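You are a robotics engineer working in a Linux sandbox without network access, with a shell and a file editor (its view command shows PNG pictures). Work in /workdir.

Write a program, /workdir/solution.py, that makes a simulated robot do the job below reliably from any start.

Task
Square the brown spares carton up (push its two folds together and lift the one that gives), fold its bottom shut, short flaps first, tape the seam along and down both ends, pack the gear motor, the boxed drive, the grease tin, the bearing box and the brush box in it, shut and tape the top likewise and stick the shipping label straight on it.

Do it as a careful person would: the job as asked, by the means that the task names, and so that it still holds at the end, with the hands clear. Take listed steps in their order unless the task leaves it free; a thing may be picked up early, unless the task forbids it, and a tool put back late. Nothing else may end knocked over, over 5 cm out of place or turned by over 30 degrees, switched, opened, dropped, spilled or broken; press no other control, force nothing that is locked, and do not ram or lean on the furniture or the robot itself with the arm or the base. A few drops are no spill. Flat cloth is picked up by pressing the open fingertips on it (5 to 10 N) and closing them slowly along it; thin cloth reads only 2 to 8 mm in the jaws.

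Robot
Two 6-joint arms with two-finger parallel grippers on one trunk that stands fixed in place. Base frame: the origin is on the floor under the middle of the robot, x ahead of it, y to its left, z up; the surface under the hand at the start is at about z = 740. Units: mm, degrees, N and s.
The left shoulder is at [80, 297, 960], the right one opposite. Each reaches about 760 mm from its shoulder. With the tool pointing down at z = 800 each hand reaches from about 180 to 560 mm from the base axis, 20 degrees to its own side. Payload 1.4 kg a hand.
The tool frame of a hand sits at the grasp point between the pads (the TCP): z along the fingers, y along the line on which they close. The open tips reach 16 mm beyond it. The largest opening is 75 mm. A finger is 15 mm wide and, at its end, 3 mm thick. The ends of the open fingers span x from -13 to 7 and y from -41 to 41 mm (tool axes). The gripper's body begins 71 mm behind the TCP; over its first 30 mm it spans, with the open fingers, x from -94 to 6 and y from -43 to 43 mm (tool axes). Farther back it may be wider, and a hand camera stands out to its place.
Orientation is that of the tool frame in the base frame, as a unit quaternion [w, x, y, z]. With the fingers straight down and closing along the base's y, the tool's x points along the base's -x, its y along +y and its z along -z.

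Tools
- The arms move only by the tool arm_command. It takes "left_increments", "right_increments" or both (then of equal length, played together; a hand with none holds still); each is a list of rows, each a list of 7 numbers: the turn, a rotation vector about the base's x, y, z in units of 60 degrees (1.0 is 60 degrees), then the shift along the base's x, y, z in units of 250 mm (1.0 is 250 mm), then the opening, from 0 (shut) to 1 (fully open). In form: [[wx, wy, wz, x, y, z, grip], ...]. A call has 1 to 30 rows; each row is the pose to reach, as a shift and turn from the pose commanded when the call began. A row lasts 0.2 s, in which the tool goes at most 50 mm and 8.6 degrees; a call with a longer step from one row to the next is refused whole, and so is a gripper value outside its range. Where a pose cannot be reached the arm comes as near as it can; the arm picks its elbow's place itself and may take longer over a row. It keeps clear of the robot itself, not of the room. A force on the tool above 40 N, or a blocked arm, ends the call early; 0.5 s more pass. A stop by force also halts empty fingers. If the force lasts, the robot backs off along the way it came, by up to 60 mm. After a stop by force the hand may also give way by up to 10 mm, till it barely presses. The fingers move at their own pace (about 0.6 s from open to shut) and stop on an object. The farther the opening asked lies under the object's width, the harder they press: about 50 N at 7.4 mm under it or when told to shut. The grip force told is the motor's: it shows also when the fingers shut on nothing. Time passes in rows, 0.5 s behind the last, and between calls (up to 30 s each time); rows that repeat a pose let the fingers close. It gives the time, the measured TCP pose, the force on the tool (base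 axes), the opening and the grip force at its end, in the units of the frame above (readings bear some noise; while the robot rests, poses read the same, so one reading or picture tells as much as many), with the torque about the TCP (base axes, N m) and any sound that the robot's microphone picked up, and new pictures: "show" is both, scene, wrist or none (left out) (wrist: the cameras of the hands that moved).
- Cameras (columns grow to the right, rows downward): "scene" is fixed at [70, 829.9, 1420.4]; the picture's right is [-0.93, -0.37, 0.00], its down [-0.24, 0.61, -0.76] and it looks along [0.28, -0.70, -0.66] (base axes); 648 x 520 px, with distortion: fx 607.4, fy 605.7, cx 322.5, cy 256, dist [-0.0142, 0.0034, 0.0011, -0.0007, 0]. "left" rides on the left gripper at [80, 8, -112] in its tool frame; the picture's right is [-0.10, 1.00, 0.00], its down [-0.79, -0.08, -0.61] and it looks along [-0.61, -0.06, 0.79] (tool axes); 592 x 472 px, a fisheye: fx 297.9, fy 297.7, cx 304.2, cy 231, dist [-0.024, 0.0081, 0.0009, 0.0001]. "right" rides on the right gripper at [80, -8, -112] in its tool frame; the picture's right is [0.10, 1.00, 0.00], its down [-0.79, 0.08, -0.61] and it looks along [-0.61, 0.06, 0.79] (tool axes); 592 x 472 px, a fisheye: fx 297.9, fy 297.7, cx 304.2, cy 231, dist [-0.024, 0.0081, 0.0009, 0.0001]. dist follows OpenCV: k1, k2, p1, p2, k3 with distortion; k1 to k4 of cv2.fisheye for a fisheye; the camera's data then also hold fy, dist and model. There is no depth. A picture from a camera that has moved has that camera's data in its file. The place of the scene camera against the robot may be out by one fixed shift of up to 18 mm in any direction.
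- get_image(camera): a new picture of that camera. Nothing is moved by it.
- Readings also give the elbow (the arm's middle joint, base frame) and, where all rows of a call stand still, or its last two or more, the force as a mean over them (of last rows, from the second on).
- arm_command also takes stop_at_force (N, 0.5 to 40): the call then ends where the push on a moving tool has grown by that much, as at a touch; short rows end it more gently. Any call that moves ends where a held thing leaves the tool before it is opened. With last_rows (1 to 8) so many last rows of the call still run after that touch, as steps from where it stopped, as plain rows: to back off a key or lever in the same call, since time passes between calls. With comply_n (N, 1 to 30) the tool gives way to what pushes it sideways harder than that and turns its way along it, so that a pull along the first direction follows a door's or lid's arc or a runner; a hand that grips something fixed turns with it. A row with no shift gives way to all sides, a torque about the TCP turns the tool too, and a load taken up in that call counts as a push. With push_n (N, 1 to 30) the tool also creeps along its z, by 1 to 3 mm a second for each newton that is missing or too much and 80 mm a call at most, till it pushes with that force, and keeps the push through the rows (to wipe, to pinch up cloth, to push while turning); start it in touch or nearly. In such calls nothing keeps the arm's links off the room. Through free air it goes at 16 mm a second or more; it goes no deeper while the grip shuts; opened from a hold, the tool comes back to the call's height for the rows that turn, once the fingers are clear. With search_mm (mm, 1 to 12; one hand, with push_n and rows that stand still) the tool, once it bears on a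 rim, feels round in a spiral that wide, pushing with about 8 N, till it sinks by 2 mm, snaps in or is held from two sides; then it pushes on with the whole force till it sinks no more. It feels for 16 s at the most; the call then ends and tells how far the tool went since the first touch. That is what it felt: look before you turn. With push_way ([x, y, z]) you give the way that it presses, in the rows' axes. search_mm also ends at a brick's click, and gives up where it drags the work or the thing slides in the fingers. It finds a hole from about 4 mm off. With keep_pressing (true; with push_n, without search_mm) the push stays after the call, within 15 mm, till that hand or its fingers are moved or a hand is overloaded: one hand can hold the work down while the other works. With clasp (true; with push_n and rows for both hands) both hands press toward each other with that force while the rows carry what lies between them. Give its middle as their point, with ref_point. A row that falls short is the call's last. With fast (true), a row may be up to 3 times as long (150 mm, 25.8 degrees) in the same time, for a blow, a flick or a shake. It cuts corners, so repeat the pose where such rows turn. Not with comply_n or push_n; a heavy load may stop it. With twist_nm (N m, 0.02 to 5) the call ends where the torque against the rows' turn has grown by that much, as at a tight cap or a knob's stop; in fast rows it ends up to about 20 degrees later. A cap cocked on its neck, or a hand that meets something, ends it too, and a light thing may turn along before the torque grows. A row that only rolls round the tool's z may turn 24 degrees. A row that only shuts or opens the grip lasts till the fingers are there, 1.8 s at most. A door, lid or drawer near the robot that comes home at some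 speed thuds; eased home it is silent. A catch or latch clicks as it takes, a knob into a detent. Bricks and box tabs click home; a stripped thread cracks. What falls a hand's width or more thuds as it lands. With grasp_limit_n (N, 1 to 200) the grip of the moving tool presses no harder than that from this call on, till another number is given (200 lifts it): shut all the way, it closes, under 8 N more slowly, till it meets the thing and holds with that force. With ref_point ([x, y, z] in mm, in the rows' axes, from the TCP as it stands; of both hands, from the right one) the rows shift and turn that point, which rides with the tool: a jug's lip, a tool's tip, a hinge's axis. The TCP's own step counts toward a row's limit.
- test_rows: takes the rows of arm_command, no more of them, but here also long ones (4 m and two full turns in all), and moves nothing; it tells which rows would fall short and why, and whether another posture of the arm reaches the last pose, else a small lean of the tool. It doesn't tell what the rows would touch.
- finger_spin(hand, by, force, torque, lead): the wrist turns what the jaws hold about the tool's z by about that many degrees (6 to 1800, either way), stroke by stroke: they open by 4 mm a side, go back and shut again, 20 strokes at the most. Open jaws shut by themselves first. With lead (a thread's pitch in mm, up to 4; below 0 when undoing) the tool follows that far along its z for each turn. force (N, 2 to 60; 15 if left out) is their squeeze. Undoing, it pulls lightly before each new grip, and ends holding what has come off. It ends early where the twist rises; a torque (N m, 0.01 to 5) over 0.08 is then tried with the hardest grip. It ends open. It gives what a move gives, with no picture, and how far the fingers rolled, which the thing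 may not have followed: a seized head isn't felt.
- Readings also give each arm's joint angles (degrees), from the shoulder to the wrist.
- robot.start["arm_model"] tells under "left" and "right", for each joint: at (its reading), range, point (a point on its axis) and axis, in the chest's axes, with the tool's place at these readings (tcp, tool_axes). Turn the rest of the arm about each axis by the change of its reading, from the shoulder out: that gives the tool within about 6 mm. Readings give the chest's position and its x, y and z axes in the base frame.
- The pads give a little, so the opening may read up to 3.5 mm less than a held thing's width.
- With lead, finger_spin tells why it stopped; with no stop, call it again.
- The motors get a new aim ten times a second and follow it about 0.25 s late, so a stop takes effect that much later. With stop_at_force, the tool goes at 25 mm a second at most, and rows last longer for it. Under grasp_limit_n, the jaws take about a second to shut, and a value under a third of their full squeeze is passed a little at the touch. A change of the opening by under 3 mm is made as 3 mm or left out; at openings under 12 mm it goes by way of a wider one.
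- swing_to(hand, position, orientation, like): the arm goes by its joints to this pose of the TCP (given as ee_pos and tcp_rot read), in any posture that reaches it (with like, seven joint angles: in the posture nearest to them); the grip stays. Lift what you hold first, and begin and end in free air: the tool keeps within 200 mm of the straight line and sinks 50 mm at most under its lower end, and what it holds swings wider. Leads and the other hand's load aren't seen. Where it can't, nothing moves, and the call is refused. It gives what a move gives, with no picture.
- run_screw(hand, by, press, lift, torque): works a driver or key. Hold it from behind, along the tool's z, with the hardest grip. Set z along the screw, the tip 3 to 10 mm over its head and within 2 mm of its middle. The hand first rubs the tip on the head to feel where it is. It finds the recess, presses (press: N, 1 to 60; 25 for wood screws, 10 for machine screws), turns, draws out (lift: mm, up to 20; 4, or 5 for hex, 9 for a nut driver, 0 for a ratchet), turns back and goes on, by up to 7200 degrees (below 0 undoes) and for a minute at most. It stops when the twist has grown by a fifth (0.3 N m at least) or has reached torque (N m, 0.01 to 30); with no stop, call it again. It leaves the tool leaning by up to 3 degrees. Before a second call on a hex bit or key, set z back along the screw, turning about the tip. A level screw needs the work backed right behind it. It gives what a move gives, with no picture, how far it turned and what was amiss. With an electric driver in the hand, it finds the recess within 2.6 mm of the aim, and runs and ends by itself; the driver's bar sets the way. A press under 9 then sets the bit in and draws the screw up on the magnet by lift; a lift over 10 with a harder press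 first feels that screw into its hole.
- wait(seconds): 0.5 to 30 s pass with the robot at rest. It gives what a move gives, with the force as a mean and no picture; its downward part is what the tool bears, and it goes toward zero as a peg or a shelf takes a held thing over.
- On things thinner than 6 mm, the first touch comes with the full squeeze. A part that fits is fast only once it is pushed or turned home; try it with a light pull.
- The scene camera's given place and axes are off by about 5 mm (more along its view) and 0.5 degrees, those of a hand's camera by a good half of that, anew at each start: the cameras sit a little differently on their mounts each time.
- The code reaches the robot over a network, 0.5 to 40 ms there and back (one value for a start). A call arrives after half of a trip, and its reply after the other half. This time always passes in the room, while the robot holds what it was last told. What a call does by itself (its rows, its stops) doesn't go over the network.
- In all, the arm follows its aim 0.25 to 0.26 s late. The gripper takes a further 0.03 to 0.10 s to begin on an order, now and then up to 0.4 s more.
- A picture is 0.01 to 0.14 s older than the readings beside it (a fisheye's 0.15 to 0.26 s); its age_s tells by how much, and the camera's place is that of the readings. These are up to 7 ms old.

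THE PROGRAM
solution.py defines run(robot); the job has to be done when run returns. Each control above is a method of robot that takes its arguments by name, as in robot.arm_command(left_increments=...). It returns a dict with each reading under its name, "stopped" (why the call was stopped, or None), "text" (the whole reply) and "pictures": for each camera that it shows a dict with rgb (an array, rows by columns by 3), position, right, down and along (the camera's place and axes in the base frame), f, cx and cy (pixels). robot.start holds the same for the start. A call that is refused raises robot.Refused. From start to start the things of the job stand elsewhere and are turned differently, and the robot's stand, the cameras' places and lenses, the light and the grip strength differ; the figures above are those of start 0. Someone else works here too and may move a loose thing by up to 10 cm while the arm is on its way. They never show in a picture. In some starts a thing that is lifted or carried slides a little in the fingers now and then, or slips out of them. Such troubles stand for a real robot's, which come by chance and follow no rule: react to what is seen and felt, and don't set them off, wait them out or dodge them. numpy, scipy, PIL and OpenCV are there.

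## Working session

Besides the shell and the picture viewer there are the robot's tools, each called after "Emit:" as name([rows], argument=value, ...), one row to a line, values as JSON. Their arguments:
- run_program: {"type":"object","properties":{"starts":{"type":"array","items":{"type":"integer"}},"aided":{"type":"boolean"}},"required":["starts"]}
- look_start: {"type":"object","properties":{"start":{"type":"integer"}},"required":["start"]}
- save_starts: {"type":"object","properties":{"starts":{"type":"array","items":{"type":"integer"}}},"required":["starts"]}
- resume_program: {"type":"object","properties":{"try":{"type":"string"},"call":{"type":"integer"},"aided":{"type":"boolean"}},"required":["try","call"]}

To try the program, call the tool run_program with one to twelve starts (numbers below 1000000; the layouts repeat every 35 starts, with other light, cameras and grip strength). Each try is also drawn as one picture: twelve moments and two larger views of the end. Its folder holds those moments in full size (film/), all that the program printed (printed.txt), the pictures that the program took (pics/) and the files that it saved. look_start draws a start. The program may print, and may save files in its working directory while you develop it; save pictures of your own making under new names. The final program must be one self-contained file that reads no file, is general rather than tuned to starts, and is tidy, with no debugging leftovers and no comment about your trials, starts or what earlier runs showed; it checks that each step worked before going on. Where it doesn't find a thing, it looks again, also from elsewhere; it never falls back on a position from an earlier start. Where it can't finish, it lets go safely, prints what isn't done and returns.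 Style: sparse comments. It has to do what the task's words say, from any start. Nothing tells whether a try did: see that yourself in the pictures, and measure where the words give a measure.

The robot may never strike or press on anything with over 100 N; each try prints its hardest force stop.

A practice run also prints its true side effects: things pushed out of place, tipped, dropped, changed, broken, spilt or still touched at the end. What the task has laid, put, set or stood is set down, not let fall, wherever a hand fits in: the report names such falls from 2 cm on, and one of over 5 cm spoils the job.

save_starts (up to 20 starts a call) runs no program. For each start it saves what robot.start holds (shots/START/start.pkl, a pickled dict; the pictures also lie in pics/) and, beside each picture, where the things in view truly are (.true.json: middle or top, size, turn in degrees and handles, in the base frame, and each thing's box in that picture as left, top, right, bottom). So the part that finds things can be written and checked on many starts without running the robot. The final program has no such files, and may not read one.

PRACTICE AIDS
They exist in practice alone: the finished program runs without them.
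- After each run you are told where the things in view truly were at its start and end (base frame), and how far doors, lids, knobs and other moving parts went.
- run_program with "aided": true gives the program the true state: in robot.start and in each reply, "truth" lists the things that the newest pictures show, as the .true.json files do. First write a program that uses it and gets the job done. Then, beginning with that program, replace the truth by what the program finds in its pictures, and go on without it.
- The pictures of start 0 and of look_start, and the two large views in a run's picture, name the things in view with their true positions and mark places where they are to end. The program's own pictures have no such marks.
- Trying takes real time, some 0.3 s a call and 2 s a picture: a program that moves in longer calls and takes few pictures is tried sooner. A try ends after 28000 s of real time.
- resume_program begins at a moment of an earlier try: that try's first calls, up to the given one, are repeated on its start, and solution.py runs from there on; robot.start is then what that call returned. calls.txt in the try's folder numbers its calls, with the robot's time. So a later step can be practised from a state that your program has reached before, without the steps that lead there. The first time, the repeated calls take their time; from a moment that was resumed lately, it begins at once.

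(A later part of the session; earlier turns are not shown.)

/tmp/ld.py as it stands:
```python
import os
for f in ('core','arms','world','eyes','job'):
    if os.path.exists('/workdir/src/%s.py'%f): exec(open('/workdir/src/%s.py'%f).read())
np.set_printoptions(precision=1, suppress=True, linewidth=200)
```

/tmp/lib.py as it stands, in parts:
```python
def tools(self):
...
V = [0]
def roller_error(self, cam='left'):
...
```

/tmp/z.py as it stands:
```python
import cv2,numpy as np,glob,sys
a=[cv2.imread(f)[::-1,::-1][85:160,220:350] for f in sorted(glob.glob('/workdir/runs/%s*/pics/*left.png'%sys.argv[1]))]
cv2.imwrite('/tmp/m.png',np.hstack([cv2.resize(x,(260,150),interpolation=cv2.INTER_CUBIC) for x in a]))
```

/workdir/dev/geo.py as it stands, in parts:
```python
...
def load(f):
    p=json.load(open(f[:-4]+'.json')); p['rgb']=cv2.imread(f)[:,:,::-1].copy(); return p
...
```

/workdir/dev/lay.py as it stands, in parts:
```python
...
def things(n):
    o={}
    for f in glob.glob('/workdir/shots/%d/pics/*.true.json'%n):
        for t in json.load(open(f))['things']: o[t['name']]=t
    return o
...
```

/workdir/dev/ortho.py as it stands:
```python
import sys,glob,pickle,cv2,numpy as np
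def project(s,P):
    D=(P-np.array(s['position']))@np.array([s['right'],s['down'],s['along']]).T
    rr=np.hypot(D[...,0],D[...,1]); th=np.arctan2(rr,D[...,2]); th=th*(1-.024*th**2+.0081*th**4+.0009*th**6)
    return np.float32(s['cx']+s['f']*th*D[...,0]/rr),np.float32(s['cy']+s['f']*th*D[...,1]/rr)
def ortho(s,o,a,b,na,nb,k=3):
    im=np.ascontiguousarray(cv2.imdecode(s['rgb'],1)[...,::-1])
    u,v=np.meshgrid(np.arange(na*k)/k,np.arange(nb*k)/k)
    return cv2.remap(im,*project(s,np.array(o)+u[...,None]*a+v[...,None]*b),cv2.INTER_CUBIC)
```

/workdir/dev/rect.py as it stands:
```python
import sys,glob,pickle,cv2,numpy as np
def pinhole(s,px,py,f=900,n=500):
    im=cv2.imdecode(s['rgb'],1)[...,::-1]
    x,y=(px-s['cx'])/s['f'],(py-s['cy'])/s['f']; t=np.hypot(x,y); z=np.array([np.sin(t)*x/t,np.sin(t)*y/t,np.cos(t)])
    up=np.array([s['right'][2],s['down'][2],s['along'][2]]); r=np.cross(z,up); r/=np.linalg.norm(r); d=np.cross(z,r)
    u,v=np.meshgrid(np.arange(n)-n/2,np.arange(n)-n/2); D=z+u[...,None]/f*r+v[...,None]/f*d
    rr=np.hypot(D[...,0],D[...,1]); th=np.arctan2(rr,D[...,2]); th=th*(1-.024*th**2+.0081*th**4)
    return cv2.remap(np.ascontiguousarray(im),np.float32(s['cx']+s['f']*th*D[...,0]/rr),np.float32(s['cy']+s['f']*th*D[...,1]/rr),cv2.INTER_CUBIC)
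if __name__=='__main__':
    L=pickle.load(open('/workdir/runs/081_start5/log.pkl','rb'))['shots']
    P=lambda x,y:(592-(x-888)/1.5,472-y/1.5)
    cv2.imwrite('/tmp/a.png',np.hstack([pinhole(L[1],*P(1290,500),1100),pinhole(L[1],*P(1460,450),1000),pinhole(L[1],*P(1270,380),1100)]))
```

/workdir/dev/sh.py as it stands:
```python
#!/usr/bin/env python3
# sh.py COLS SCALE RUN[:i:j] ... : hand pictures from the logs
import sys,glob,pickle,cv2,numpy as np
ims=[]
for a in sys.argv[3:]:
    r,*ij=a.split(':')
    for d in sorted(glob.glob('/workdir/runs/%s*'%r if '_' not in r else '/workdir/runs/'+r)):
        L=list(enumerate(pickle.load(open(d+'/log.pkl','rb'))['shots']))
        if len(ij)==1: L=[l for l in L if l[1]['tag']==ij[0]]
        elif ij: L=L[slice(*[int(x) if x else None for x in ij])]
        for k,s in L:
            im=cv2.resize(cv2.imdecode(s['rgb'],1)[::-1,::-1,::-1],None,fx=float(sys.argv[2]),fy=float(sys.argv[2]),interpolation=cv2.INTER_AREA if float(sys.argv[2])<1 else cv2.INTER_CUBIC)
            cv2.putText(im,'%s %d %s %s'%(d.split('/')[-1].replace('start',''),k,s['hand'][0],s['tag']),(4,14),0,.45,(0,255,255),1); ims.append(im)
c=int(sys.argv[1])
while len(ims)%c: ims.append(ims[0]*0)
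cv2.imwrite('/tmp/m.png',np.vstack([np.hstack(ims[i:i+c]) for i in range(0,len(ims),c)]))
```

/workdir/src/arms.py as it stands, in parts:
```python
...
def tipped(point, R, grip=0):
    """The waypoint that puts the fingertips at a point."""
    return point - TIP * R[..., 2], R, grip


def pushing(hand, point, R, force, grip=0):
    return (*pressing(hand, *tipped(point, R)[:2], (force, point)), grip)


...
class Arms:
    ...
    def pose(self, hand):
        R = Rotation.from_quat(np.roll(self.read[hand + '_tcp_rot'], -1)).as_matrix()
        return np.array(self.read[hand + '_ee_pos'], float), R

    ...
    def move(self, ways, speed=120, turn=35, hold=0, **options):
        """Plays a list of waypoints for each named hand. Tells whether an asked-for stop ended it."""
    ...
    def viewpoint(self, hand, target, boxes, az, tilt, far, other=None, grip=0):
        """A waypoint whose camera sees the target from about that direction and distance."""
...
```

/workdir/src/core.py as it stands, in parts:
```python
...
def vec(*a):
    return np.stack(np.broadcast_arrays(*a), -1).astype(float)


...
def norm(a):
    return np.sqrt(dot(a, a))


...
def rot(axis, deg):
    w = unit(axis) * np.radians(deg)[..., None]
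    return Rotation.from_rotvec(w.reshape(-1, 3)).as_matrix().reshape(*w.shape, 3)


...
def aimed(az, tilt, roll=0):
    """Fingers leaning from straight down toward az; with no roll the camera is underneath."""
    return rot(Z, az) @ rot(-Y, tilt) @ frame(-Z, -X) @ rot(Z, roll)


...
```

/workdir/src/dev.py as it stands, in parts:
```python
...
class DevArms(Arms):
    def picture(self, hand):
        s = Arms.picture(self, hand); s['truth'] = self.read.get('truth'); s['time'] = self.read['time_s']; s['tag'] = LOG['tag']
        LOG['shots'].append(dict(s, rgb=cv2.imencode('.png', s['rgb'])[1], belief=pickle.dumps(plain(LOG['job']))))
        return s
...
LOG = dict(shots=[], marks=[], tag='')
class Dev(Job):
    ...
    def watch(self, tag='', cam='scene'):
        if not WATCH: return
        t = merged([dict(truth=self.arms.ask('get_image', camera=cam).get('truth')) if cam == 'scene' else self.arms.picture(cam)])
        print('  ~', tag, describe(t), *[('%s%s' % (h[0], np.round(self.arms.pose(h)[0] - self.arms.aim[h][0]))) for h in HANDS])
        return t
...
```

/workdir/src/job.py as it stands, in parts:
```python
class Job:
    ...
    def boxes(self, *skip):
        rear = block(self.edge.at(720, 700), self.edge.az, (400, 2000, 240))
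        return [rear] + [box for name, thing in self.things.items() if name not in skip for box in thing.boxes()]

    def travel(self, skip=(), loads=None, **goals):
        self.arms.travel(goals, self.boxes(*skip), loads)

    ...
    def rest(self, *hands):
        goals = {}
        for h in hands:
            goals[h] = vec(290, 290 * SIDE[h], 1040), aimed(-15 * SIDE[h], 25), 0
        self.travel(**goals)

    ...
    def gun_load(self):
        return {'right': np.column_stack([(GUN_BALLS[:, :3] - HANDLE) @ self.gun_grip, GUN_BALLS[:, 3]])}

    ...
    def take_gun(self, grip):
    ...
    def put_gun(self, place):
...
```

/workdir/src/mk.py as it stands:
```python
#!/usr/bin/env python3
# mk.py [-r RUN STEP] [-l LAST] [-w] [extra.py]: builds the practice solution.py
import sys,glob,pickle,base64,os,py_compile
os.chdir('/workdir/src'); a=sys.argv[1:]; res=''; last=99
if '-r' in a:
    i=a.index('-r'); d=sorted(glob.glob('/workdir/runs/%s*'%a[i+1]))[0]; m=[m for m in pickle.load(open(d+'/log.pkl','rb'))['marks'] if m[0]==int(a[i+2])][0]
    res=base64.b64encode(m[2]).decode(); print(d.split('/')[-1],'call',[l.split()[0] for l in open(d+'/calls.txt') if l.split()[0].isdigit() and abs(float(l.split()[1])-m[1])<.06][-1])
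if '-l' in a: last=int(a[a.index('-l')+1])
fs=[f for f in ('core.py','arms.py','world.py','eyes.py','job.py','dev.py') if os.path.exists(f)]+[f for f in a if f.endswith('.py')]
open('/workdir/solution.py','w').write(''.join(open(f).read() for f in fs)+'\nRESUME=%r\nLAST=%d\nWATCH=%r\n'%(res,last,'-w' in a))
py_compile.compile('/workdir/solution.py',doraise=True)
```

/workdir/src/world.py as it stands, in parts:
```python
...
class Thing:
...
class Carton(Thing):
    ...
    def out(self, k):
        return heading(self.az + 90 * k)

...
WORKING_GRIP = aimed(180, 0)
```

Emit:
resume_program(try="080_start5", call=370, aided=true)

```text
start 5: the program ran to its end; ended at 778 s after 30 calls; force stops 0; side effects: so carton back top is still touched; so carton front top is still touched; so gun is still touched; picture: runs/089_start5/film.png
truly, at the start (base frame, mm): brown spares carton middle [385.0, 80.0, 742.0], turned -90.0 degrees; gear motor middle [311.0, -405.0, 760.0], turned -94.0 degrees; brown spares carton inside top [340.0, 80.0, 823.0], turned -90.0 degrees; boxed drive middle [587.0, 87.0, 756.0], turned -173.0 degrees; grease tin middle [374.0, -472.0, 760.0], turned 178.0 degrees; bearing box middle [252.0, 440.0, 754.0], turned -60.0 degrees; brush box middle [502.0, 400.0, 751.0], turned -91.0 degrees; shipping label middle [505.0, 295.0, 815.0], turned -90.0 degrees; label feeder middle [531.0, 295.0, 777.0], turned -90.0 degrees; brown spares carton left wall middle [385.0, 115.0, 748.0], turned to 2.0 degrees (shut 90.0, open 0.0); red tape gun middle [409.0, -296.0, 769.0], turned 10.0 degrees; brown spares carton left bottom flap middle [298.0, 115.0, 748.0], turned to 0.0 degrees (shut 90.0, open 0.0); brown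 spares carton left top flap middle [472.0, 115.0, 748.0], turned to 0.0 degrees (shut 90.0, open 0.0); brown spares carton front bottom flap middle [294.0, 80.0, 742.0], turned to 0.0 degrees (shut 90.0, open 0.0); brown spares carton front top flap middle [476.0, 80.0, 742.0], turned to 0.0 degrees (shut 90.0, open 0.0); brown spares carton right bottom flap middle [298.0, -115.0, 745.0], turned to -0.0 degrees (shut 90.0, open 0.0)
truly, at the end (base frame, mm): brown spares carton middle [426.0, 52.0, 792.0], turned -29.0 degrees; shipping label middle [505.0, 295.0, 815.0], turned -90.0 degrees; brown spares carton left top flap middle [319.0, 18.0, 839.0], turned to 90.0 degrees (shut 90.0, open 0.0); brown spares carton left wall middle [283.0, 38.0, 792.0], turned to 90.6 degrees (shut 90.0, open 0.0); red tape gun middle [588.0, -142.0, 979.0], turned 158.0 degrees; brown spares carton back top flap middle [364.0, -54.0, 843.0], turned to 90.3 degrees (shut 90.0, open 0.0); brown spares carton front top flap middle [406.0, 17.0, 843.0], turned to 90.3 degrees (shut 90.0, open 0.0); brown spares carton back wall middle [344.0, -90.0, 792.0], turned to 89.4 degrees (shut 90.0, open 0.0); brown spares carton right top flap middle [452.0, -56.0, 839.0], turned to 90.0 degrees (shut 90.0, open 0.0); brown spares carton right wall middle [487.0, -76.0, 792.0], turned to 90.6 degrees (shut 90.0, open 0.0); leaflet middle [779.0, -50.0, 873.0], turned -90.0 degrees; label feeder middle [531.0, 295.0, 777.0], turned -90.0 degrees
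truly, parts that move: brown spares carton left wall turns from 90 (shut) to 0 (open) degrees: 2 at the start, 2 to 90.6 on the way, 90.6 at the end; brown spares carton left bottom flap turns from 90 (shut) to 0 (open) degrees: 0 at the start, 0 to 0 on the way, 0 at the end; brown spares carton left top flap turns from 90 (shut) to 0 (open) degrees: 0 at the start, 0 to 90 on the way, 90 at the end; brown spares carton front bottom flap turns from 90 (shut) to 0 (open) degrees: 0 at the start, 0 to 0 on the way, 0 at the end; brown spares carton front top flap turns from 90 (shut) to 0 (open) degrees: 0 at the start, 0 to 90.3 on the way, 90.3 at the end; brown spares carton right bottom flap turns from 90 (shut) to 0 (open) degrees: -0 at the start, -0 to -0 on the way, -0 at the end; brown spares carton back top flap turns from 90 (shut) to 0 (open) degrees: 90.3 at the start, 90.3 to 90.3 on the way, 90.3 at the end; brown spares carton back wall turns from 90 (shut) to 0 (open) degrees: 89.4 at the start, 89.4 to 89.4 on the way, 89.4 at the end
[24] exp t=720
  gun [ 515. -376.] -89.0 guess [ 517. -379.] -89
   true [142.  -11.4  41.1] err [ -8.  -12.3   0.1] rot [-2.7  2.9 -0. ]
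   (134, -45, 10, -3) [137.  14. -49.] 10 [ 3. -1. -4.]
   true [131.8 -10.4  20.5] err [-10.1 -10.1  -5.8] rot [-2.   2.8 -0.7]
   (134, -45, 10, -7) [131.  12. -51.] 9 [ 7. -0. -4.]
   true [131.4 -12.   19.7] err [-10.6 -10.7  -5.1] rot [-2.1  3.  -0.8]
   (134, -45, -5, -3) [136.  13. -47.] -6 [ 5.  0. -4.]
   true [134.8 -12.7  22.3] err [ -7.6 -12.3  -2.8] rot [-2.6  2.4 -0.2]
   (134, -45, -20, -3) [135.  12. -49.] -21 [ 5. -0. -4.]
   true [135.3 -10.1  24.2] err [ -7.4 -10.9   0.6] rot [-2.3  2.9  0.4]
   (134, -45, -20, -7) [130.  11. -47.] -21 [ 7. -1. -4.]
   true [136.6 -13.6  24. ] err [ -5.3 -12.7   0.5] rot [-2.6  2.6  0.5]
```

```bash
cd /workdir; python3 /tmp/z.py 089
```

```text
(no output)
```

View /tmp/m.png

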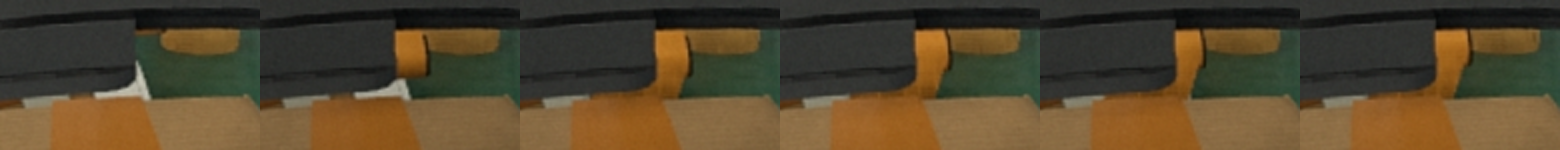

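```bash
cd /workdir/src
cat > /tmp/x.py <<'E'

def exp(self):
    arms, c, u, top, at, go, ends = tools(self)
    self.rest('left')
    place = self.take_gun(WORKING_GRIP)
    R, pin = aimed(c.az, 29), c.at(-50, 0, top)
    self.travel(left=tipped(pin + 30 * Z, R, 1), right=at(150, 45, 0), loads=self.gun_load())
    arms.move({'left': [tipped(pin, R, 1), pushing('left', pin, R, -20 * Z, 1)]}, speed=40)
    V[0] = -roller_error(self)[1]
    arms.move({'right': [at(155, 0, 0), at(155, -35, 0)]}, speed=80)
    go((138, -35, 0, -8), speed=30, hold=3)
    go((138, 0, 0, -6), (138, 22, 0, -1), (116, 26, 5), (112, 17, 8, 0, 7), (70, 17, 10, 0, 7), speed=30)
    held, R = arms.pose('left'); lean, pin = aimed(c.az - 45, 45), c.at(25, 35, top)
    arms.move({'left': [(held + 25 * Z, R, 1), (held + 35 * Z + 150 * c.out(1), R, 0), tipped(c.at(40, 150, top + 40), lean)]})
    go((-40, 20, 35, 0, 7), (-85, 21, 48, 0, 7))
    V[0] = -roller_error(self)[1]
    def pinned():
        arms.move({'left': [tipped(pin + 20 * Z, lean), tipped(pin, lean), pushing('left', pin, lean, -20 * Z)]}, speed=70)
    pinned()
    go((-124, 21, 48, 0, 6), (-152, 22, 48), (-152, -5, 48), (-136, -6, 48, 5), (-136, -35, 48, 5), (-136, -70, 48, 5), speed=30)
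    roller_error(self)
    for tilt in (38, 31, 24):
        go((-136, -70, tilt, 5), turn=15, hold=1)
        roller_error(self)
        go((-155, -65, 46))
        arms.move({'left': [tipped(pin + 30 * Z, lean)]})
        self.things['gun'] = Thing('lying carton', c.at(-220, -60), c.az)
        self.travel(left=arms.viewpoint('left', c.at(-125, 0, 70), self.boxes(), -90, 70, 230, grip=1)); LOG['tag'] = 'side'; arms.picture('left'); LOG['tag'] = 'x'
        self.travel(left=tipped(pin + 30 * Z, lean)); del self.things['gun']
        pinned()
        go((-136, -70, 46, 3))
    self.watch('cut')
    go((-165, -60, 40), (-175, 0, 40), (-160, 40, 40), speed=60)
    arms.move({'left': [tipped(pin + 20 * Z, lean), tipped(pin + 80 * Z + 100 * c.out(1), lean)]})
    self.put_gun(place)
    LOG['tag'] = 'side'; ends()
E
./mk.py -w -r 080 24 /tmp/lib.py /tmp/x.py
```

```text
080_start5 call 369
```

Emit:
resume_program(try="080_start5", call=370, aided=true)

```text
start 5: the program ran to its end; ended at 867 s after 71 calls; force stops 0; side effects: none; picture: runs/090_start5/film.png
truly, at the start (base frame, mm): brown spares carton middle [385.0, 80.0, 742.0], turned -90.0 degrees; gear motor middle [311.0, -405.0, 760.0], turned -94.0 degrees; brown spares carton inside top [340.0, 80.0, 823.0], turned -90.0 degrees; boxed drive middle [587.0, 87.0, 756.0], turned -173.0 degrees; grease tin middle [374.0, -472.0, 760.0], turned 178.0 degrees; bearing box middle [252.0, 440.0, 754.0], turned -60.0 degrees; brush box middle [502.0, 400.0, 751.0], turned -91.0 degrees; shipping label middle [505.0, 295.0, 815.0], turned -90.0 degrees; label feeder middle [531.0, 295.0, 777.0], turned -90.0 degrees; brown spares carton left wall middle [385.0, 115.0, 748.0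], turned to 2.0 degrees (shut 90.0, open 0.0); red tape gun middle [409.0, -296.0, 769.0], turned 10.0 degrees; brown spares carton left bottom flap middle [298.0, 115.0, 748.0], turned to 0.0 degrees (shut 90.0, open 0.0); brown spares carton left top flap middle [472.0, 115.0, 748.0], turned to 0.0 degrees (shut 90.0, open 0.0); brown spares carton front bottom flap middle [294.0, 80.0, 742.0], turned to 0.0 degrees (shut 90.0, open 0.0); brown spares carton front top flap middle [476.0, 80.0, 742.0], turned to 0.0 degrees (shut 90.0, open 0.0); brown spares carton right bottom flap middle [298.0, -115.0, 745.0], turned to -0.0 degrees (shut 90.0, open 0.0)
truly, at the end (base frame, mm): brown spares carton middle [425.0, 53.0, 792.0], turned -29.0 degrees; shipping label middle [505.0, 295.0, 815.0], turned -90.0 degrees; brown spares carton right top flap middle [451.0, -54.0, 839.0], turned to 90.0 degrees (shut 90.0, open 0.0); brown spares carton right wall middle [487.0, -75.0, 792.0], turned to 90.6 degrees (shut 90.0, open 0.0); brown spares carton back top flap middle [364.0, -53.0, 843.0], turned to 90.2 degrees (shut 90.0, open 0.0); brown spares carton front top flap middle [405.0, 18.0, 843.0], turned to 90.3 degrees (shut 90.0, open 0.0); brown spares carton back wall middle [344.0, -89.0, 792.0], turned to 89.4 degrees (shut 90.0, open 0.0); brown spares carton left top flap middle [318.0, 19.0, 839.0], turned to 90.0 degrees (shut 90.0, open 0.0); brown spares carton left wall middle [282.0, 39.0, 792.0], turned to 90.6 degrees (shut 90.0, open 0.0); leaflet middle [779.0, -50.0, 873.0], turned -90.0 degrees; red tape gun middle [513.0, -382.0, 769.0], turned -92.0 degrees; label feeder middle [531.0, 295.0, 777.0], turned -90.0 degrees
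truly, parts that move: brown spares carton left wall turns from 90 (shut) to 0 (open) degrees: 2 at the start, 2 to 90.6 on the way, 90.6 at the end; brown spares carton left bottom flap turns from 90 (shut) to 0 (open) degrees: 0 at the start, 0 to 0 on the way, 0 at the end; brown spares carton left top flap turns from 90 (shut) to 0 (open) degrees: 0 at the start, 0 to 90 on the way, 90 at the end; brown spares carton front bottom flap turns from 90 (shut) to 0 (open) degrees: 0 at the start, 0 to 0 on the way, 0 at the end; brown spares carton front top flap turns from 90 (shut) to 0 (open) degrees: 0 at the start, 0 to 90.3 on the way, 90.3 at the end; brown spares carton right bottom flap turns from 90 (shut) to 0 (open) degrees: -0 at the start, -0 to -0 on the way, -0 at the end; brown spares carton back top flap turns from 90 (shut) to 0 (open) degrees: 90.3 at the start, 90.2 to 90.3 on the way, 90.2 at the end; brown spares carton back wall turns from 90 (shut) to 0 (open) degrees: 89.4 at the start, 89.4 to 89.4 on the way, 89.4 at the end
[24] exp t=720
  gun [ 515. -376.] -89.0 guess [ 517. -379.] -89
   true [136.  -11.4  38. ] err [-11.6 -11.8  -1.2] rot [-2.2  3.5 -0.4]
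   (138, -35, 0, -8) [129.  10. -38.] -2 [ 9. -0. -4.]
   (138, 0, 0, -6) [131.   8.  -8.] -2 [ 5. -0. -4.]
   (138, 22, 0, -1) [127.   8.  14.] -2 [-0. -1. -4.]
   (116, 26, 5) [114.  11.  21.] 4 [ 1.  1. -3.]
   (112, 17, 8, 0, 7) [109.  11.  15.] 6 [ 1. -1.  5.]
   (70, 17, 10, 0, 7) [75. 13. 17.] 10 [1. 0. 3.]
   (-40, 20, 35, 0, 7) [-38.  11.  21.] 35 [2. 1. 3.]
   (-85, 21, 48, 0, 7) [-80.   8.  21.] 48 [ 1. -2.  4.]
   true [-74.5  -0.5  12.8] err [ 5.5 -8.8 -7.9] rot [-0.8 -0.6 -1.2]
   (-124, 21, 48, 0, 6) [-115.    5.   21.] 49 [ 0. -0.  3.]
   (-152, 22, 48) [-152.    9.   18.] 48 [ 0.  0. -4.]
   (-152, -5, 48) [-153.   11.   -7.] 48 [-1.  1. -4.]
   (-136, -6, 48, 5) [-130.    4.   -7.] 50 [-6. -0. -3.]
   (-136, -35, 48, 5) [-131.    8.  -30.] 49 [-5.  1. -3.]
   (-136, -70, 48, 5) [-131.   11.  -64.] 49 [-6. -0. -3.]
   true [-132.6    2.3  -74.4] err [ -1.1  -9.  -10.9] rot [-0.8  0.5 -1.3]
   (-136, -70, 38, 5) [-131.   17.  -57.] 40 [-6.  1. -2.]
   true [-133.     8.4  -67. ] err [ -1.9  -8.7 -10.1] rot [-0.9  0.5 -1. ]
   (-155, -65, 46) [-156.    8.  -66.] 46 [-0. -0. -4.]
   (-136, -70, 46, 3) [-132.    5.  -69.] 47 [-3.  0. -3.]
   (-136, -70, 31, 5) [-136.   25.  -49.] 32 [-6.  0. -0.]
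   true [-139.6   13.8  -59.8] err [ -3.7 -11.1 -10.6] rot [-1.5  0.9 -1.4]
   (-155, -65, 46) [-157.    8.  -67.] 46 [ 2. -1. -3.]
   (-136, -70, 46, 3) [-133.    6.  -70.] 47 [-4. -0. -3.]
   (-136, -70, 24, 5) [-137.   36.  -39.] 25 [-7. -0. -1.]
   true [-143.    22.7  -49.4] err [ -6.  -12.9 -10.2] rot [-2.2  1.5 -1.4]
   (-155, -65, 46) [-154.    7.  -69.] 46 [-1.  1. -6.]
   (-136, -70, 46, 3) [-133.    5.  -71.] 47 [-3.  0. -3.]
  ~ cut c[384. -18. 792.] az-29 tip180 lean-0 w[90.6] bt=90 ft=90 lt=90 rt=90 l[ 70. -63.  82.] r[-15.   5. -20.]
   (-165, -60, 40) [-164.    7.  -63.] 40 [ 1. -0. -4.]
   (-175, 0, 40) [-175.    8.   -5.] 40 [ 1.  0. -4.]
   (-160, 40, 40) [-161.    8.   35.] 40 [-0. -0. -4.]
```

```bash
cd /workdir; python3 dev/sh.py 3 1 090:side
```

```text
(no output)
```

View /tmp/m.png

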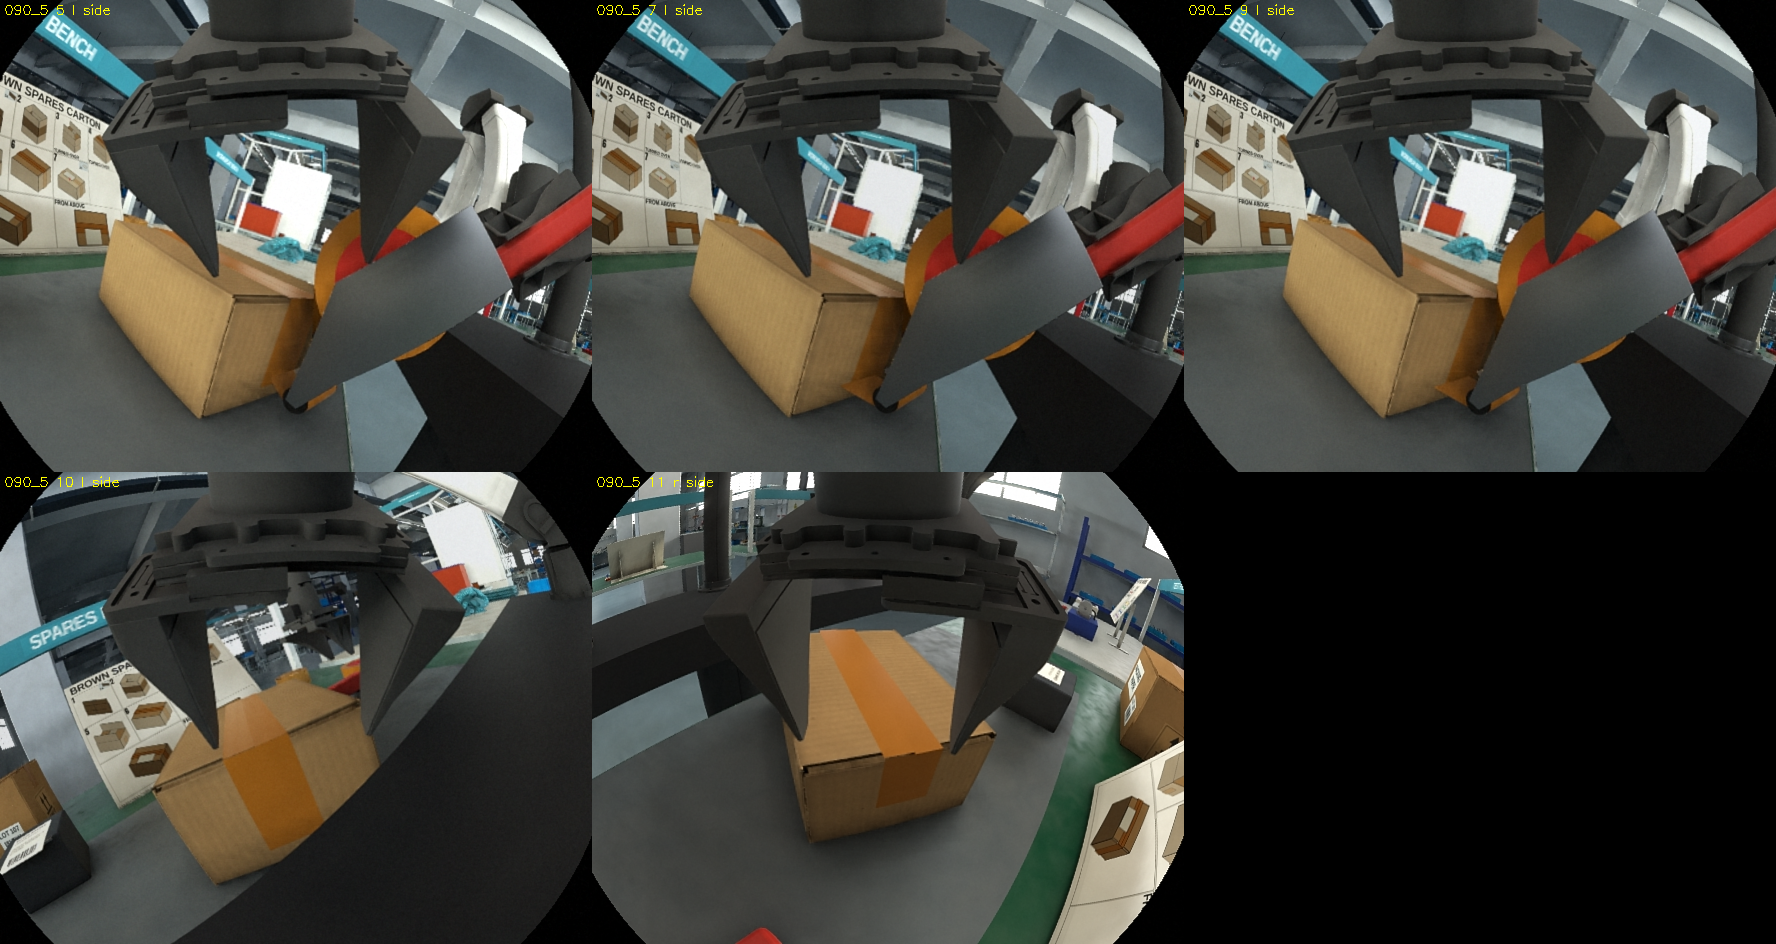

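```bash
cd /workdir; cat > /tmp/a.py <<'E'
import sys; sys.path.insert(0,'/workdir/dev')
import pickle,cv2,numpy as np
from rect import pinhole
L=pickle.load(open('/workdir/runs/090_start5/log.pkl','rb'))['shots']
cv2.imwrite('/tmp/m.png',np.hstack([pinhole(L[k],592-285,472-360,1100,460) for k in (5,7,9)]+[pinhole(L[10],592-280,472-320,800,460)]))
E
python3 /tmp/a.py
```

```text
(no output)
```

View /tmp/m.png

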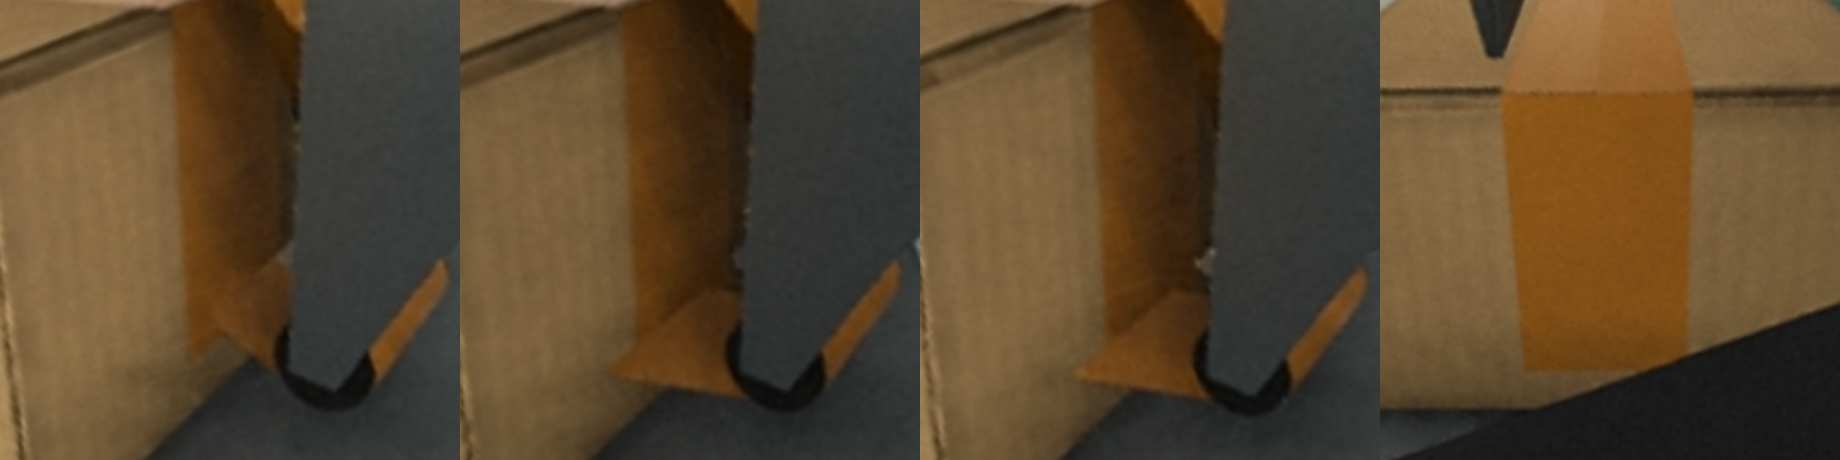

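```bash
cd /workdir; cat > /tmp/a.py <<'E'
import sys; sys.path.insert(0,'/workdir/dev')
exec(open('/tmp/ld.py').read())
import pickle
from ortho import *
L=pickle.load(open('/workdir/runs/082_start5/log.pkl','rb'))['shots']; s=L[0]
g=[t for t in s['truth'] if 'gun' in t['name']][0]; print(g); G=rot(Z,g['yaw']); print((vec(*s['position'])-g['centre'])@G)
o=[]
for z in (29,-29):
    im=ortho(s,vec(*g['centre'])+G@vec(20,80,z),G[:,0],-G[:,1],160,160,5)
    im=np.clip((im/255.)**.6*255,0,255).astype('u1')
    for x in range(20,181,20): cv2.line(im,((x-20)*5,0),((x-20)*5,12),(0,255,255)); cv2.putText(im,str(x),((x-20)*5,24),0,.4,(0,255,255))
    for y in range(-80,81,20): cv2.line(im,(0,(80-y)*5),(12,(80-y)*5),(0,255,255)); cv2.putText(im,str(y),(14,(80-y)*5),0,.4,(0,255,255))
    o.append(im)
cv2.imwrite('/tmp/m.png',np.hstack(o))
E
python3 /tmp/a.py
```

```text
{'name': 'red tape gun', 'centre': [515.0, -376.0, 769.0], 'size': [307.0, 125.0, 58.0], 'yaw': -89.0, 'tilt': 0, 'foot_top_z': [740.0, 798.0], 'handles': [[496.0, -283.0, 769.0]]}
[122.2 -43.5 216.2]
```

View /tmp/m.png

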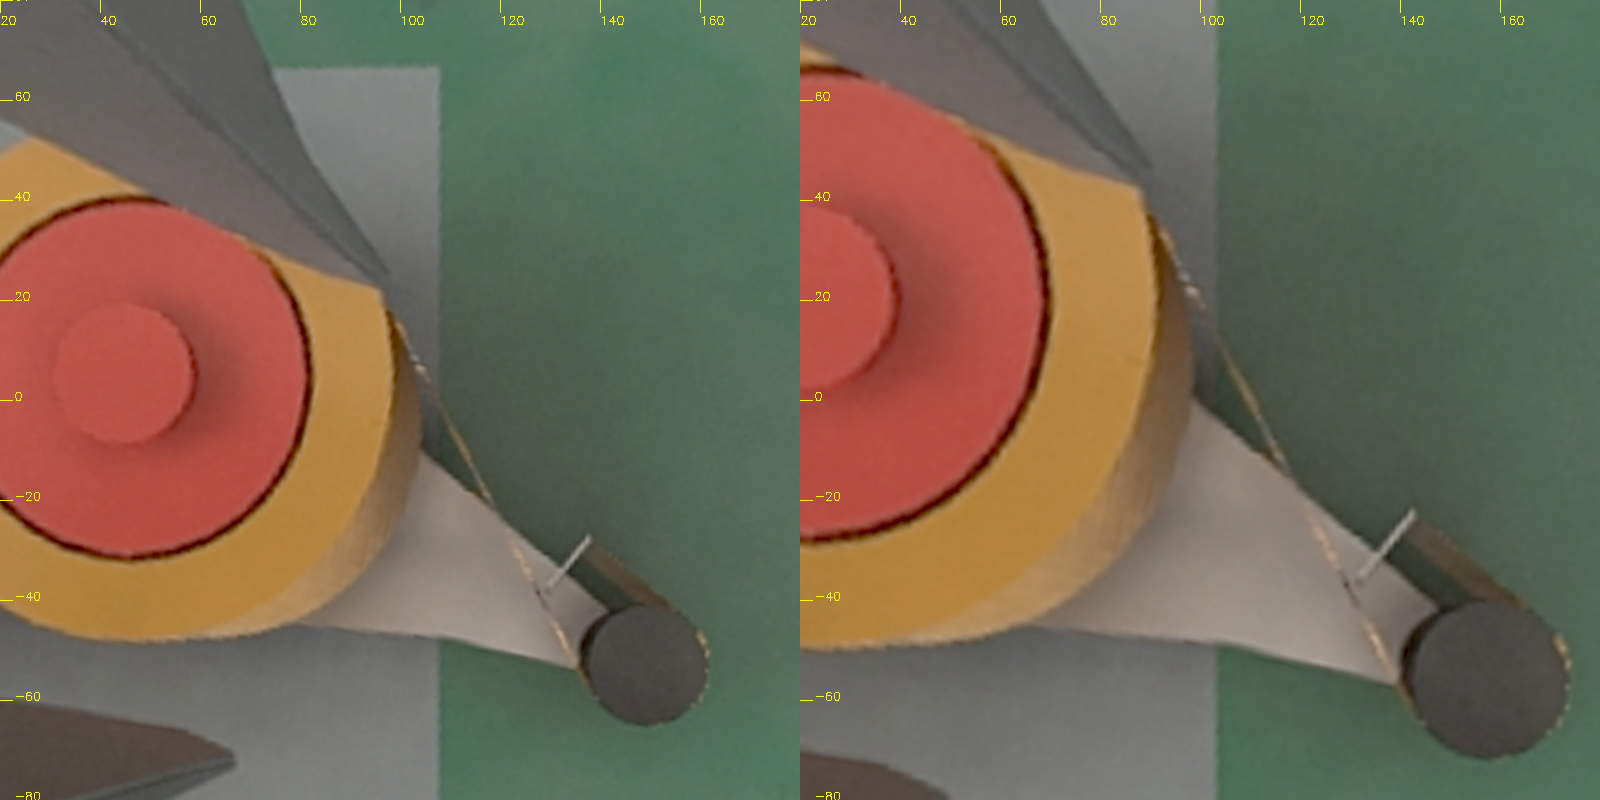

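```bash
cd /workdir; ls runs/090*/film; tail -n 22 runs/090*/calls.txt | cut -c1-150; python3 - <<'E'
import cv2,numpy as np,glob
f=sorted(glob.glob('/workdir/runs/090*/film/*'))[-3:]
cv2.imwrite('/tmp/m.png',np.hstack([cv2.resize(cv2.imread(x)[140:340,270:570],None,fx=2,fy=2,interpolation=cv2.INTER_CUBIC) for x in f]))
E
```

```text
00_720s.png
01_720s.png
02_761s.png
03_761s.png
04_761s.png
05_801s.png
06_801s.png
07_842s.png
08_842s.png
09_842s.png
10_867s.png
11_867s.png
420 827.6 s arm_command
421 829.5 s arm_command
422 833.7 s arm_command
423 833.7 s get_image
424 837.0 s arm_command
425 840.2 s arm_command
426 841.7 s arm_command
427 841.7 s get_image
428 843.0 s arm_command
429 844.7 s arm_command
430 846.1 s arm_command
431 849.0 s arm_command
432 854.2 s arm_command
433 855.6 s arm_command
434 857.2 s arm_command
435 858.5 s arm_command
436 859.8 s arm_command
437 863.0 s arm_command
438 863.0 s get_image
439 865.2 s arm_command
440 866.9 s arm_command
441 866.9 s get_image
```

View /tmp/m.png

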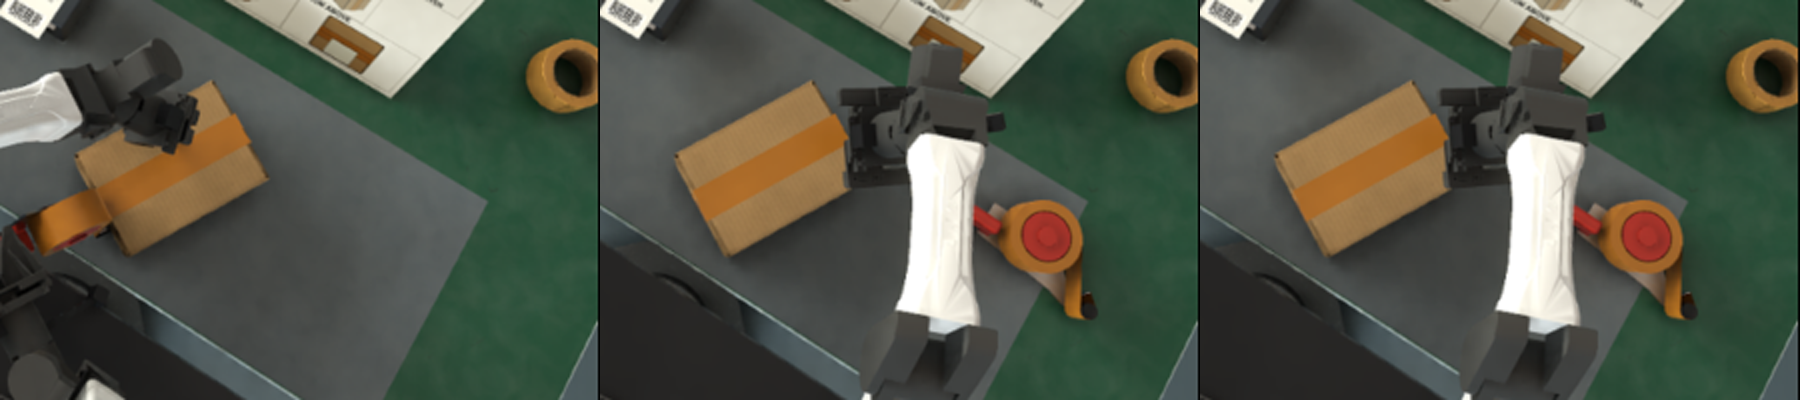

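```bash
cd /workdir/src; python3 - <<'E'
s=open('/tmp/x.py').read()
a=s.index("    go((-124, 21, 48, 0, 6)")
s=s[:a]+'''    go((-128, 21, 48, 0, 6), (-150, 22, 48), (-150, -2, 48), (-136, -3, 48, 6), (-136, -42, 48, 6), speed=30)
    roller_error(self)
    def side():
        arms.move({'left': [tipped(pin + 30 * Z, lean)]})
        self.things['gun'] = Thing('lying carton', c.at(-220, -60), c.az)
        self.travel(left=arms.viewpoint('left', c.at(-125, 0, 70), self.boxes(), -90, 70, 230, grip=1)); LOG['tag'] = 'side'; arms.picture('left'); LOG['tag'] = 'x'
    for tilt in (33, 20):
        go((-136, -42, tilt, 6), turn=15, hold=1)
        roller_error(self)
        go((-165, -40, tilt), (-165, -40, 46))
        side()
        if tilt > 20:
            self.travel(left=tipped(pin + 30 * Z, lean)); del self.things['gun']
            pinned()
            go((-140, -40, 40))
    LOG['tag'] = 'side'; del self.things['gun']
    go((-175, 0, 40), (-160, 40, 40), (-160, 100, 30), speed=60, pic=True)
    self.put_gun(place)
    ends()
'''
open('/tmp/x.py','w').write(s)
E
./mk.py -w -r 080 24 /tmp/lib.py /tmp/x.py; cat > /tmp/a.py <<'E'
import sys,glob; sys.path.insert(0,'/workdir/dev')
import pickle,cv2,numpy as np
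from rect import pinhole
from ortho import project
L=[s for s in pickle.load(open(glob.glob('/workdir/runs/%s*'%sys.argv[1])[0]+'/log.pkl','rb'))['shots'] if s['tag']=='side']
P=np.array(eval(sys.argv[2]),float)
cv2.imwrite('/tmp/m.png',np.hstack([pinhole(s,*project(s,P if s['hand']=='left' else np.array([487,-76,800.])),2.4*np.linalg.norm((P if s['hand']=='left' else np.array([487,-76,800.]))-s['position']),380) for s in L]))
E
```

```text
080_start5 call 369
```

Emit:
resume_program(try="080_start5", call=370, aided=true)

```text
start 5: the program ran to its end; ended at 838 s after 59 calls; force stops 0; side effects: none; picture: runs/091_start5/film.png
truly, at the start (base frame, mm): brown spares carton middle [385.0, 80.0, 742.0], turned -90.0 degrees; gear motor middle [311.0, -405.0, 760.0], turned -94.0 degrees; brown spares carton inside top [340.0, 80.0, 823.0], turned -90.0 degrees; boxed drive middle [587.0, 87.0, 756.0], turned -173.0 degrees; grease tin middle [374.0, -472.0, 760.0], turned 178.0 degrees; bearing box middle [252.0, 440.0, 754.0], turned -60.0 degrees; brush box middle [502.0, 400.0, 751.0], turned -91.0 degrees; shipping label middle [505.0, 295.0, 815.0], turned -90.0 degrees; label feeder middle [531.0, 295.0, 777.0], turned -90.0 degrees; brown spares carton left wall middle [385.0, 115.0, 748.0], turned to 2.0 degrees (shut 90.0, open 0.0); red tape gun middle [409.0, -296.0, 769.0], turned 10.0 degrees; brown spares carton left bottom flap middle [298.0, 115.0, 748.0], turned to 0.0 degrees (shut 90.0, open 0.0); brown spares carton left top flap middle [472.0, 115.0, 748.0], turned to 0.0 degrees (shut 90.0, open 0.0); brown spares carton front bottom flap middle [294.0, 80.0, 742.0], turned to 0.0 degrees (shut 90.0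, open 0.0); brown spares carton front top flap middle [476.0, 80.0, 742.0], turned to 0.0 degrees (shut 90.0, open 0.0); brown spares carton right bottom flap middle [298.0, -115.0, 745.0], turned to -0.0 degrees (shut 90.0, open 0.0)
truly, at the end (base frame, mm): brown spares carton middle [426.0, 53.0, 792.0], turned -29.0 degrees; shipping label middle [505.0, 295.0, 815.0], turned -90.0 degrees; brown spares carton right top flap middle [452.0, -55.0, 839.0], turned to 90.0 degrees (shut 90.0, open 0.0); brown spares carton right wall middle [487.0, -75.0, 792.0], turned to 90.6 degrees (shut 90.0, open 0.0); brown spares carton back top flap middle [364.0, -54.0, 843.0], turned to 90.2 degrees (shut 90.0, open 0.0); brown spares carton front top flap middle [406.0, 17.0, 843.0], turned to 90.3 degrees (shut 90.0, open 0.0); brown spares carton back wall middle [344.0, -89.0, 792.0], turned to 89.4 degrees (shut 90.0, open 0.0); brown spares carton left top flap middle [318.0, 18.0, 839.0], turned to 90.0 degrees (shut 90.0, open 0.0); brown spares carton left bottom flap middle [318.0, 18.0, 745.0], turned to 89.7 degrees (shut 90.0, open 0.0); brown spares carton left wall middle [283.0, 39.0, 792.0], turned to 90.6 degrees (shut 90.0, open 0.0); leaflet middle [779.0, -50.0, 873.0], turned -90.0 degrees; red tape gun middle [511.0, -376.0, 769.0], turned -91.0 degrees; label feeder middle [531.0, 295.0, 777.0], turned -90.0 degrees
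truly, parts that move: brown spares carton left wall turns from 90 (shut) to 0 (open) degrees: 2 at the start, 2 to 90.6 on the way, 90.6 at the end; brown spares carton left bottom flap turns from 90 (shut) to 0 (open) degrees: 0 at the start, 0 to 89.7 on the way, 89.7 at the end; brown spares carton left top flap turns from 90 (shut) to 0 (open) degrees: 0 at the start, 0 to 90 on the way, 90 at the end; brown spares carton front bottom flap turns from 90 (shut) to 0 (open) degrees: 0 at the start, 0 to 90 on the way, 90 at the end; brown spares carton front top flap turns from 90 (shut) to 0 (open) degrees: 0 at the start, 0 to 90.3 on the way, 90.3 at the end; brown spares carton right bottom flap turns from 90 (shut) to 0 (open) degrees: -0 at the start, -0 to -0 on the way, -0 at the end; brown spares carton back top flap turns from 90 (shut) to 0 (open) degrees: 90.3 at the start, 90.2 to 90.3 on the way, 90.2 at the end; brown spares carton back wall turns from 90 (shut) to 0 (open) degrees: 89.4 at the start, 89.4 to 89.4 on the way, 89.4 at the end
[24] exp t=720
  gun [ 515. -376.] -89.0 guess [ 517. -379.] -89
   true [138.3 -12.8  37.2] err [-10.2 -13.3  -3.7] rot [-2.5  3.  -0.5]
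   (138, -35, 0, -8) [129.  12. -38.] -2 [ 9. -0. -4.]
   (138, 0, 0, -6) [131.  10.  -9.] -2 [ 6.  1. -6.]
   (138, 22, 0, -1) [128.  11.  14.] -2 [-1.  1. -5.]
   (116, 26, 5) [115.  14.  23.] 4 [ 0.  1. -3.]
   (112, 17, 8, 0, 7) [111.  14.  17.] 7 [1. 1. 4.]
   (70, 17, 10, 0, 7) [76. 15. 18.] 10 [ 1. -0.  4.]
   (-40, 20, 35, 0, 7) [-38.  14.  22.] 35 [ 0. -0.  2.]
   (-85, 21, 48, 0, 7) [-79.  10.  21.] 48 [ 1. -0.  3.]
   true [-73.3  -0.7  13. ] err [  6.  -11.   -8.5] rot [-1.  -0.5 -1.7]
   (-128, 21, 48, 0, 6) [-129.   11.   14.] 47 [-2. -1.  2.]
   (-150, 22, 48) [-151.    9.   16.] 47 [ 0. -1. -5.]
   (-150, -2, 48) [-152.   12.   -3.] 47 [-1. -0. -3.]
   (-136, -3, 48, 6) [-130.    5.   -2.] 50 [-7. -1. -4.]
   (-136, -42, 48, 6) [-131.   12.  -34.] 49 [-5.  0. -4.]
   true [-131.4   -0.8  -46. ] err [ -0.6 -12.7 -11.6] rot [-1.2  0.3 -2. ]
   (-136, -42, 33, 6) [-130.   17.  -35.] 34 [-6. -2. -3.]
   true [-133.1    3.1  -45.4] err [ -2.8 -13.4 -10.9] rot [-1.8  0.6 -1.7]
   (-165, -40, 33) [-164.   10.  -41.] 33 [ 1. -1. -4.]
   (-165, -40, 46) [-166.   10.  -42.] 46 [ 1. -1. -3.]
   (-140, -40, 40) [-142.   11.  -43.] 40 [-3.  2. -5.]
   (-136, -42, 20, 6) [-134.   19.  -34.] 21 [-7. -1. -2.]
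   true [-139.4    3.6  -45.1] err [ -5.4 -15.6 -11.3] rot [-2.7  1.  -1.6]
   (-165, -40, 20) [-164.   10.  -41.] 20 [ 1. -1. -6.]
   (-165, -40, 46) [-165.   12.  -43.] 46 [-2.  1. -6.]
   (-175, 0, 40) [-177.   11.   -4.] 40 [ 0.  0. -6.]
   (-160, 40, 40) [-161.   10.   36.] 40 [ 1. -1. -4.]
   (-160, 100, 30) [-161.   10.   96.] 30 [ 0. -2. -6.]
```

```bash
cd /workdir; python3 /tmp/a.py 091 "(275,42,810)"
```

```text
(no output)
```

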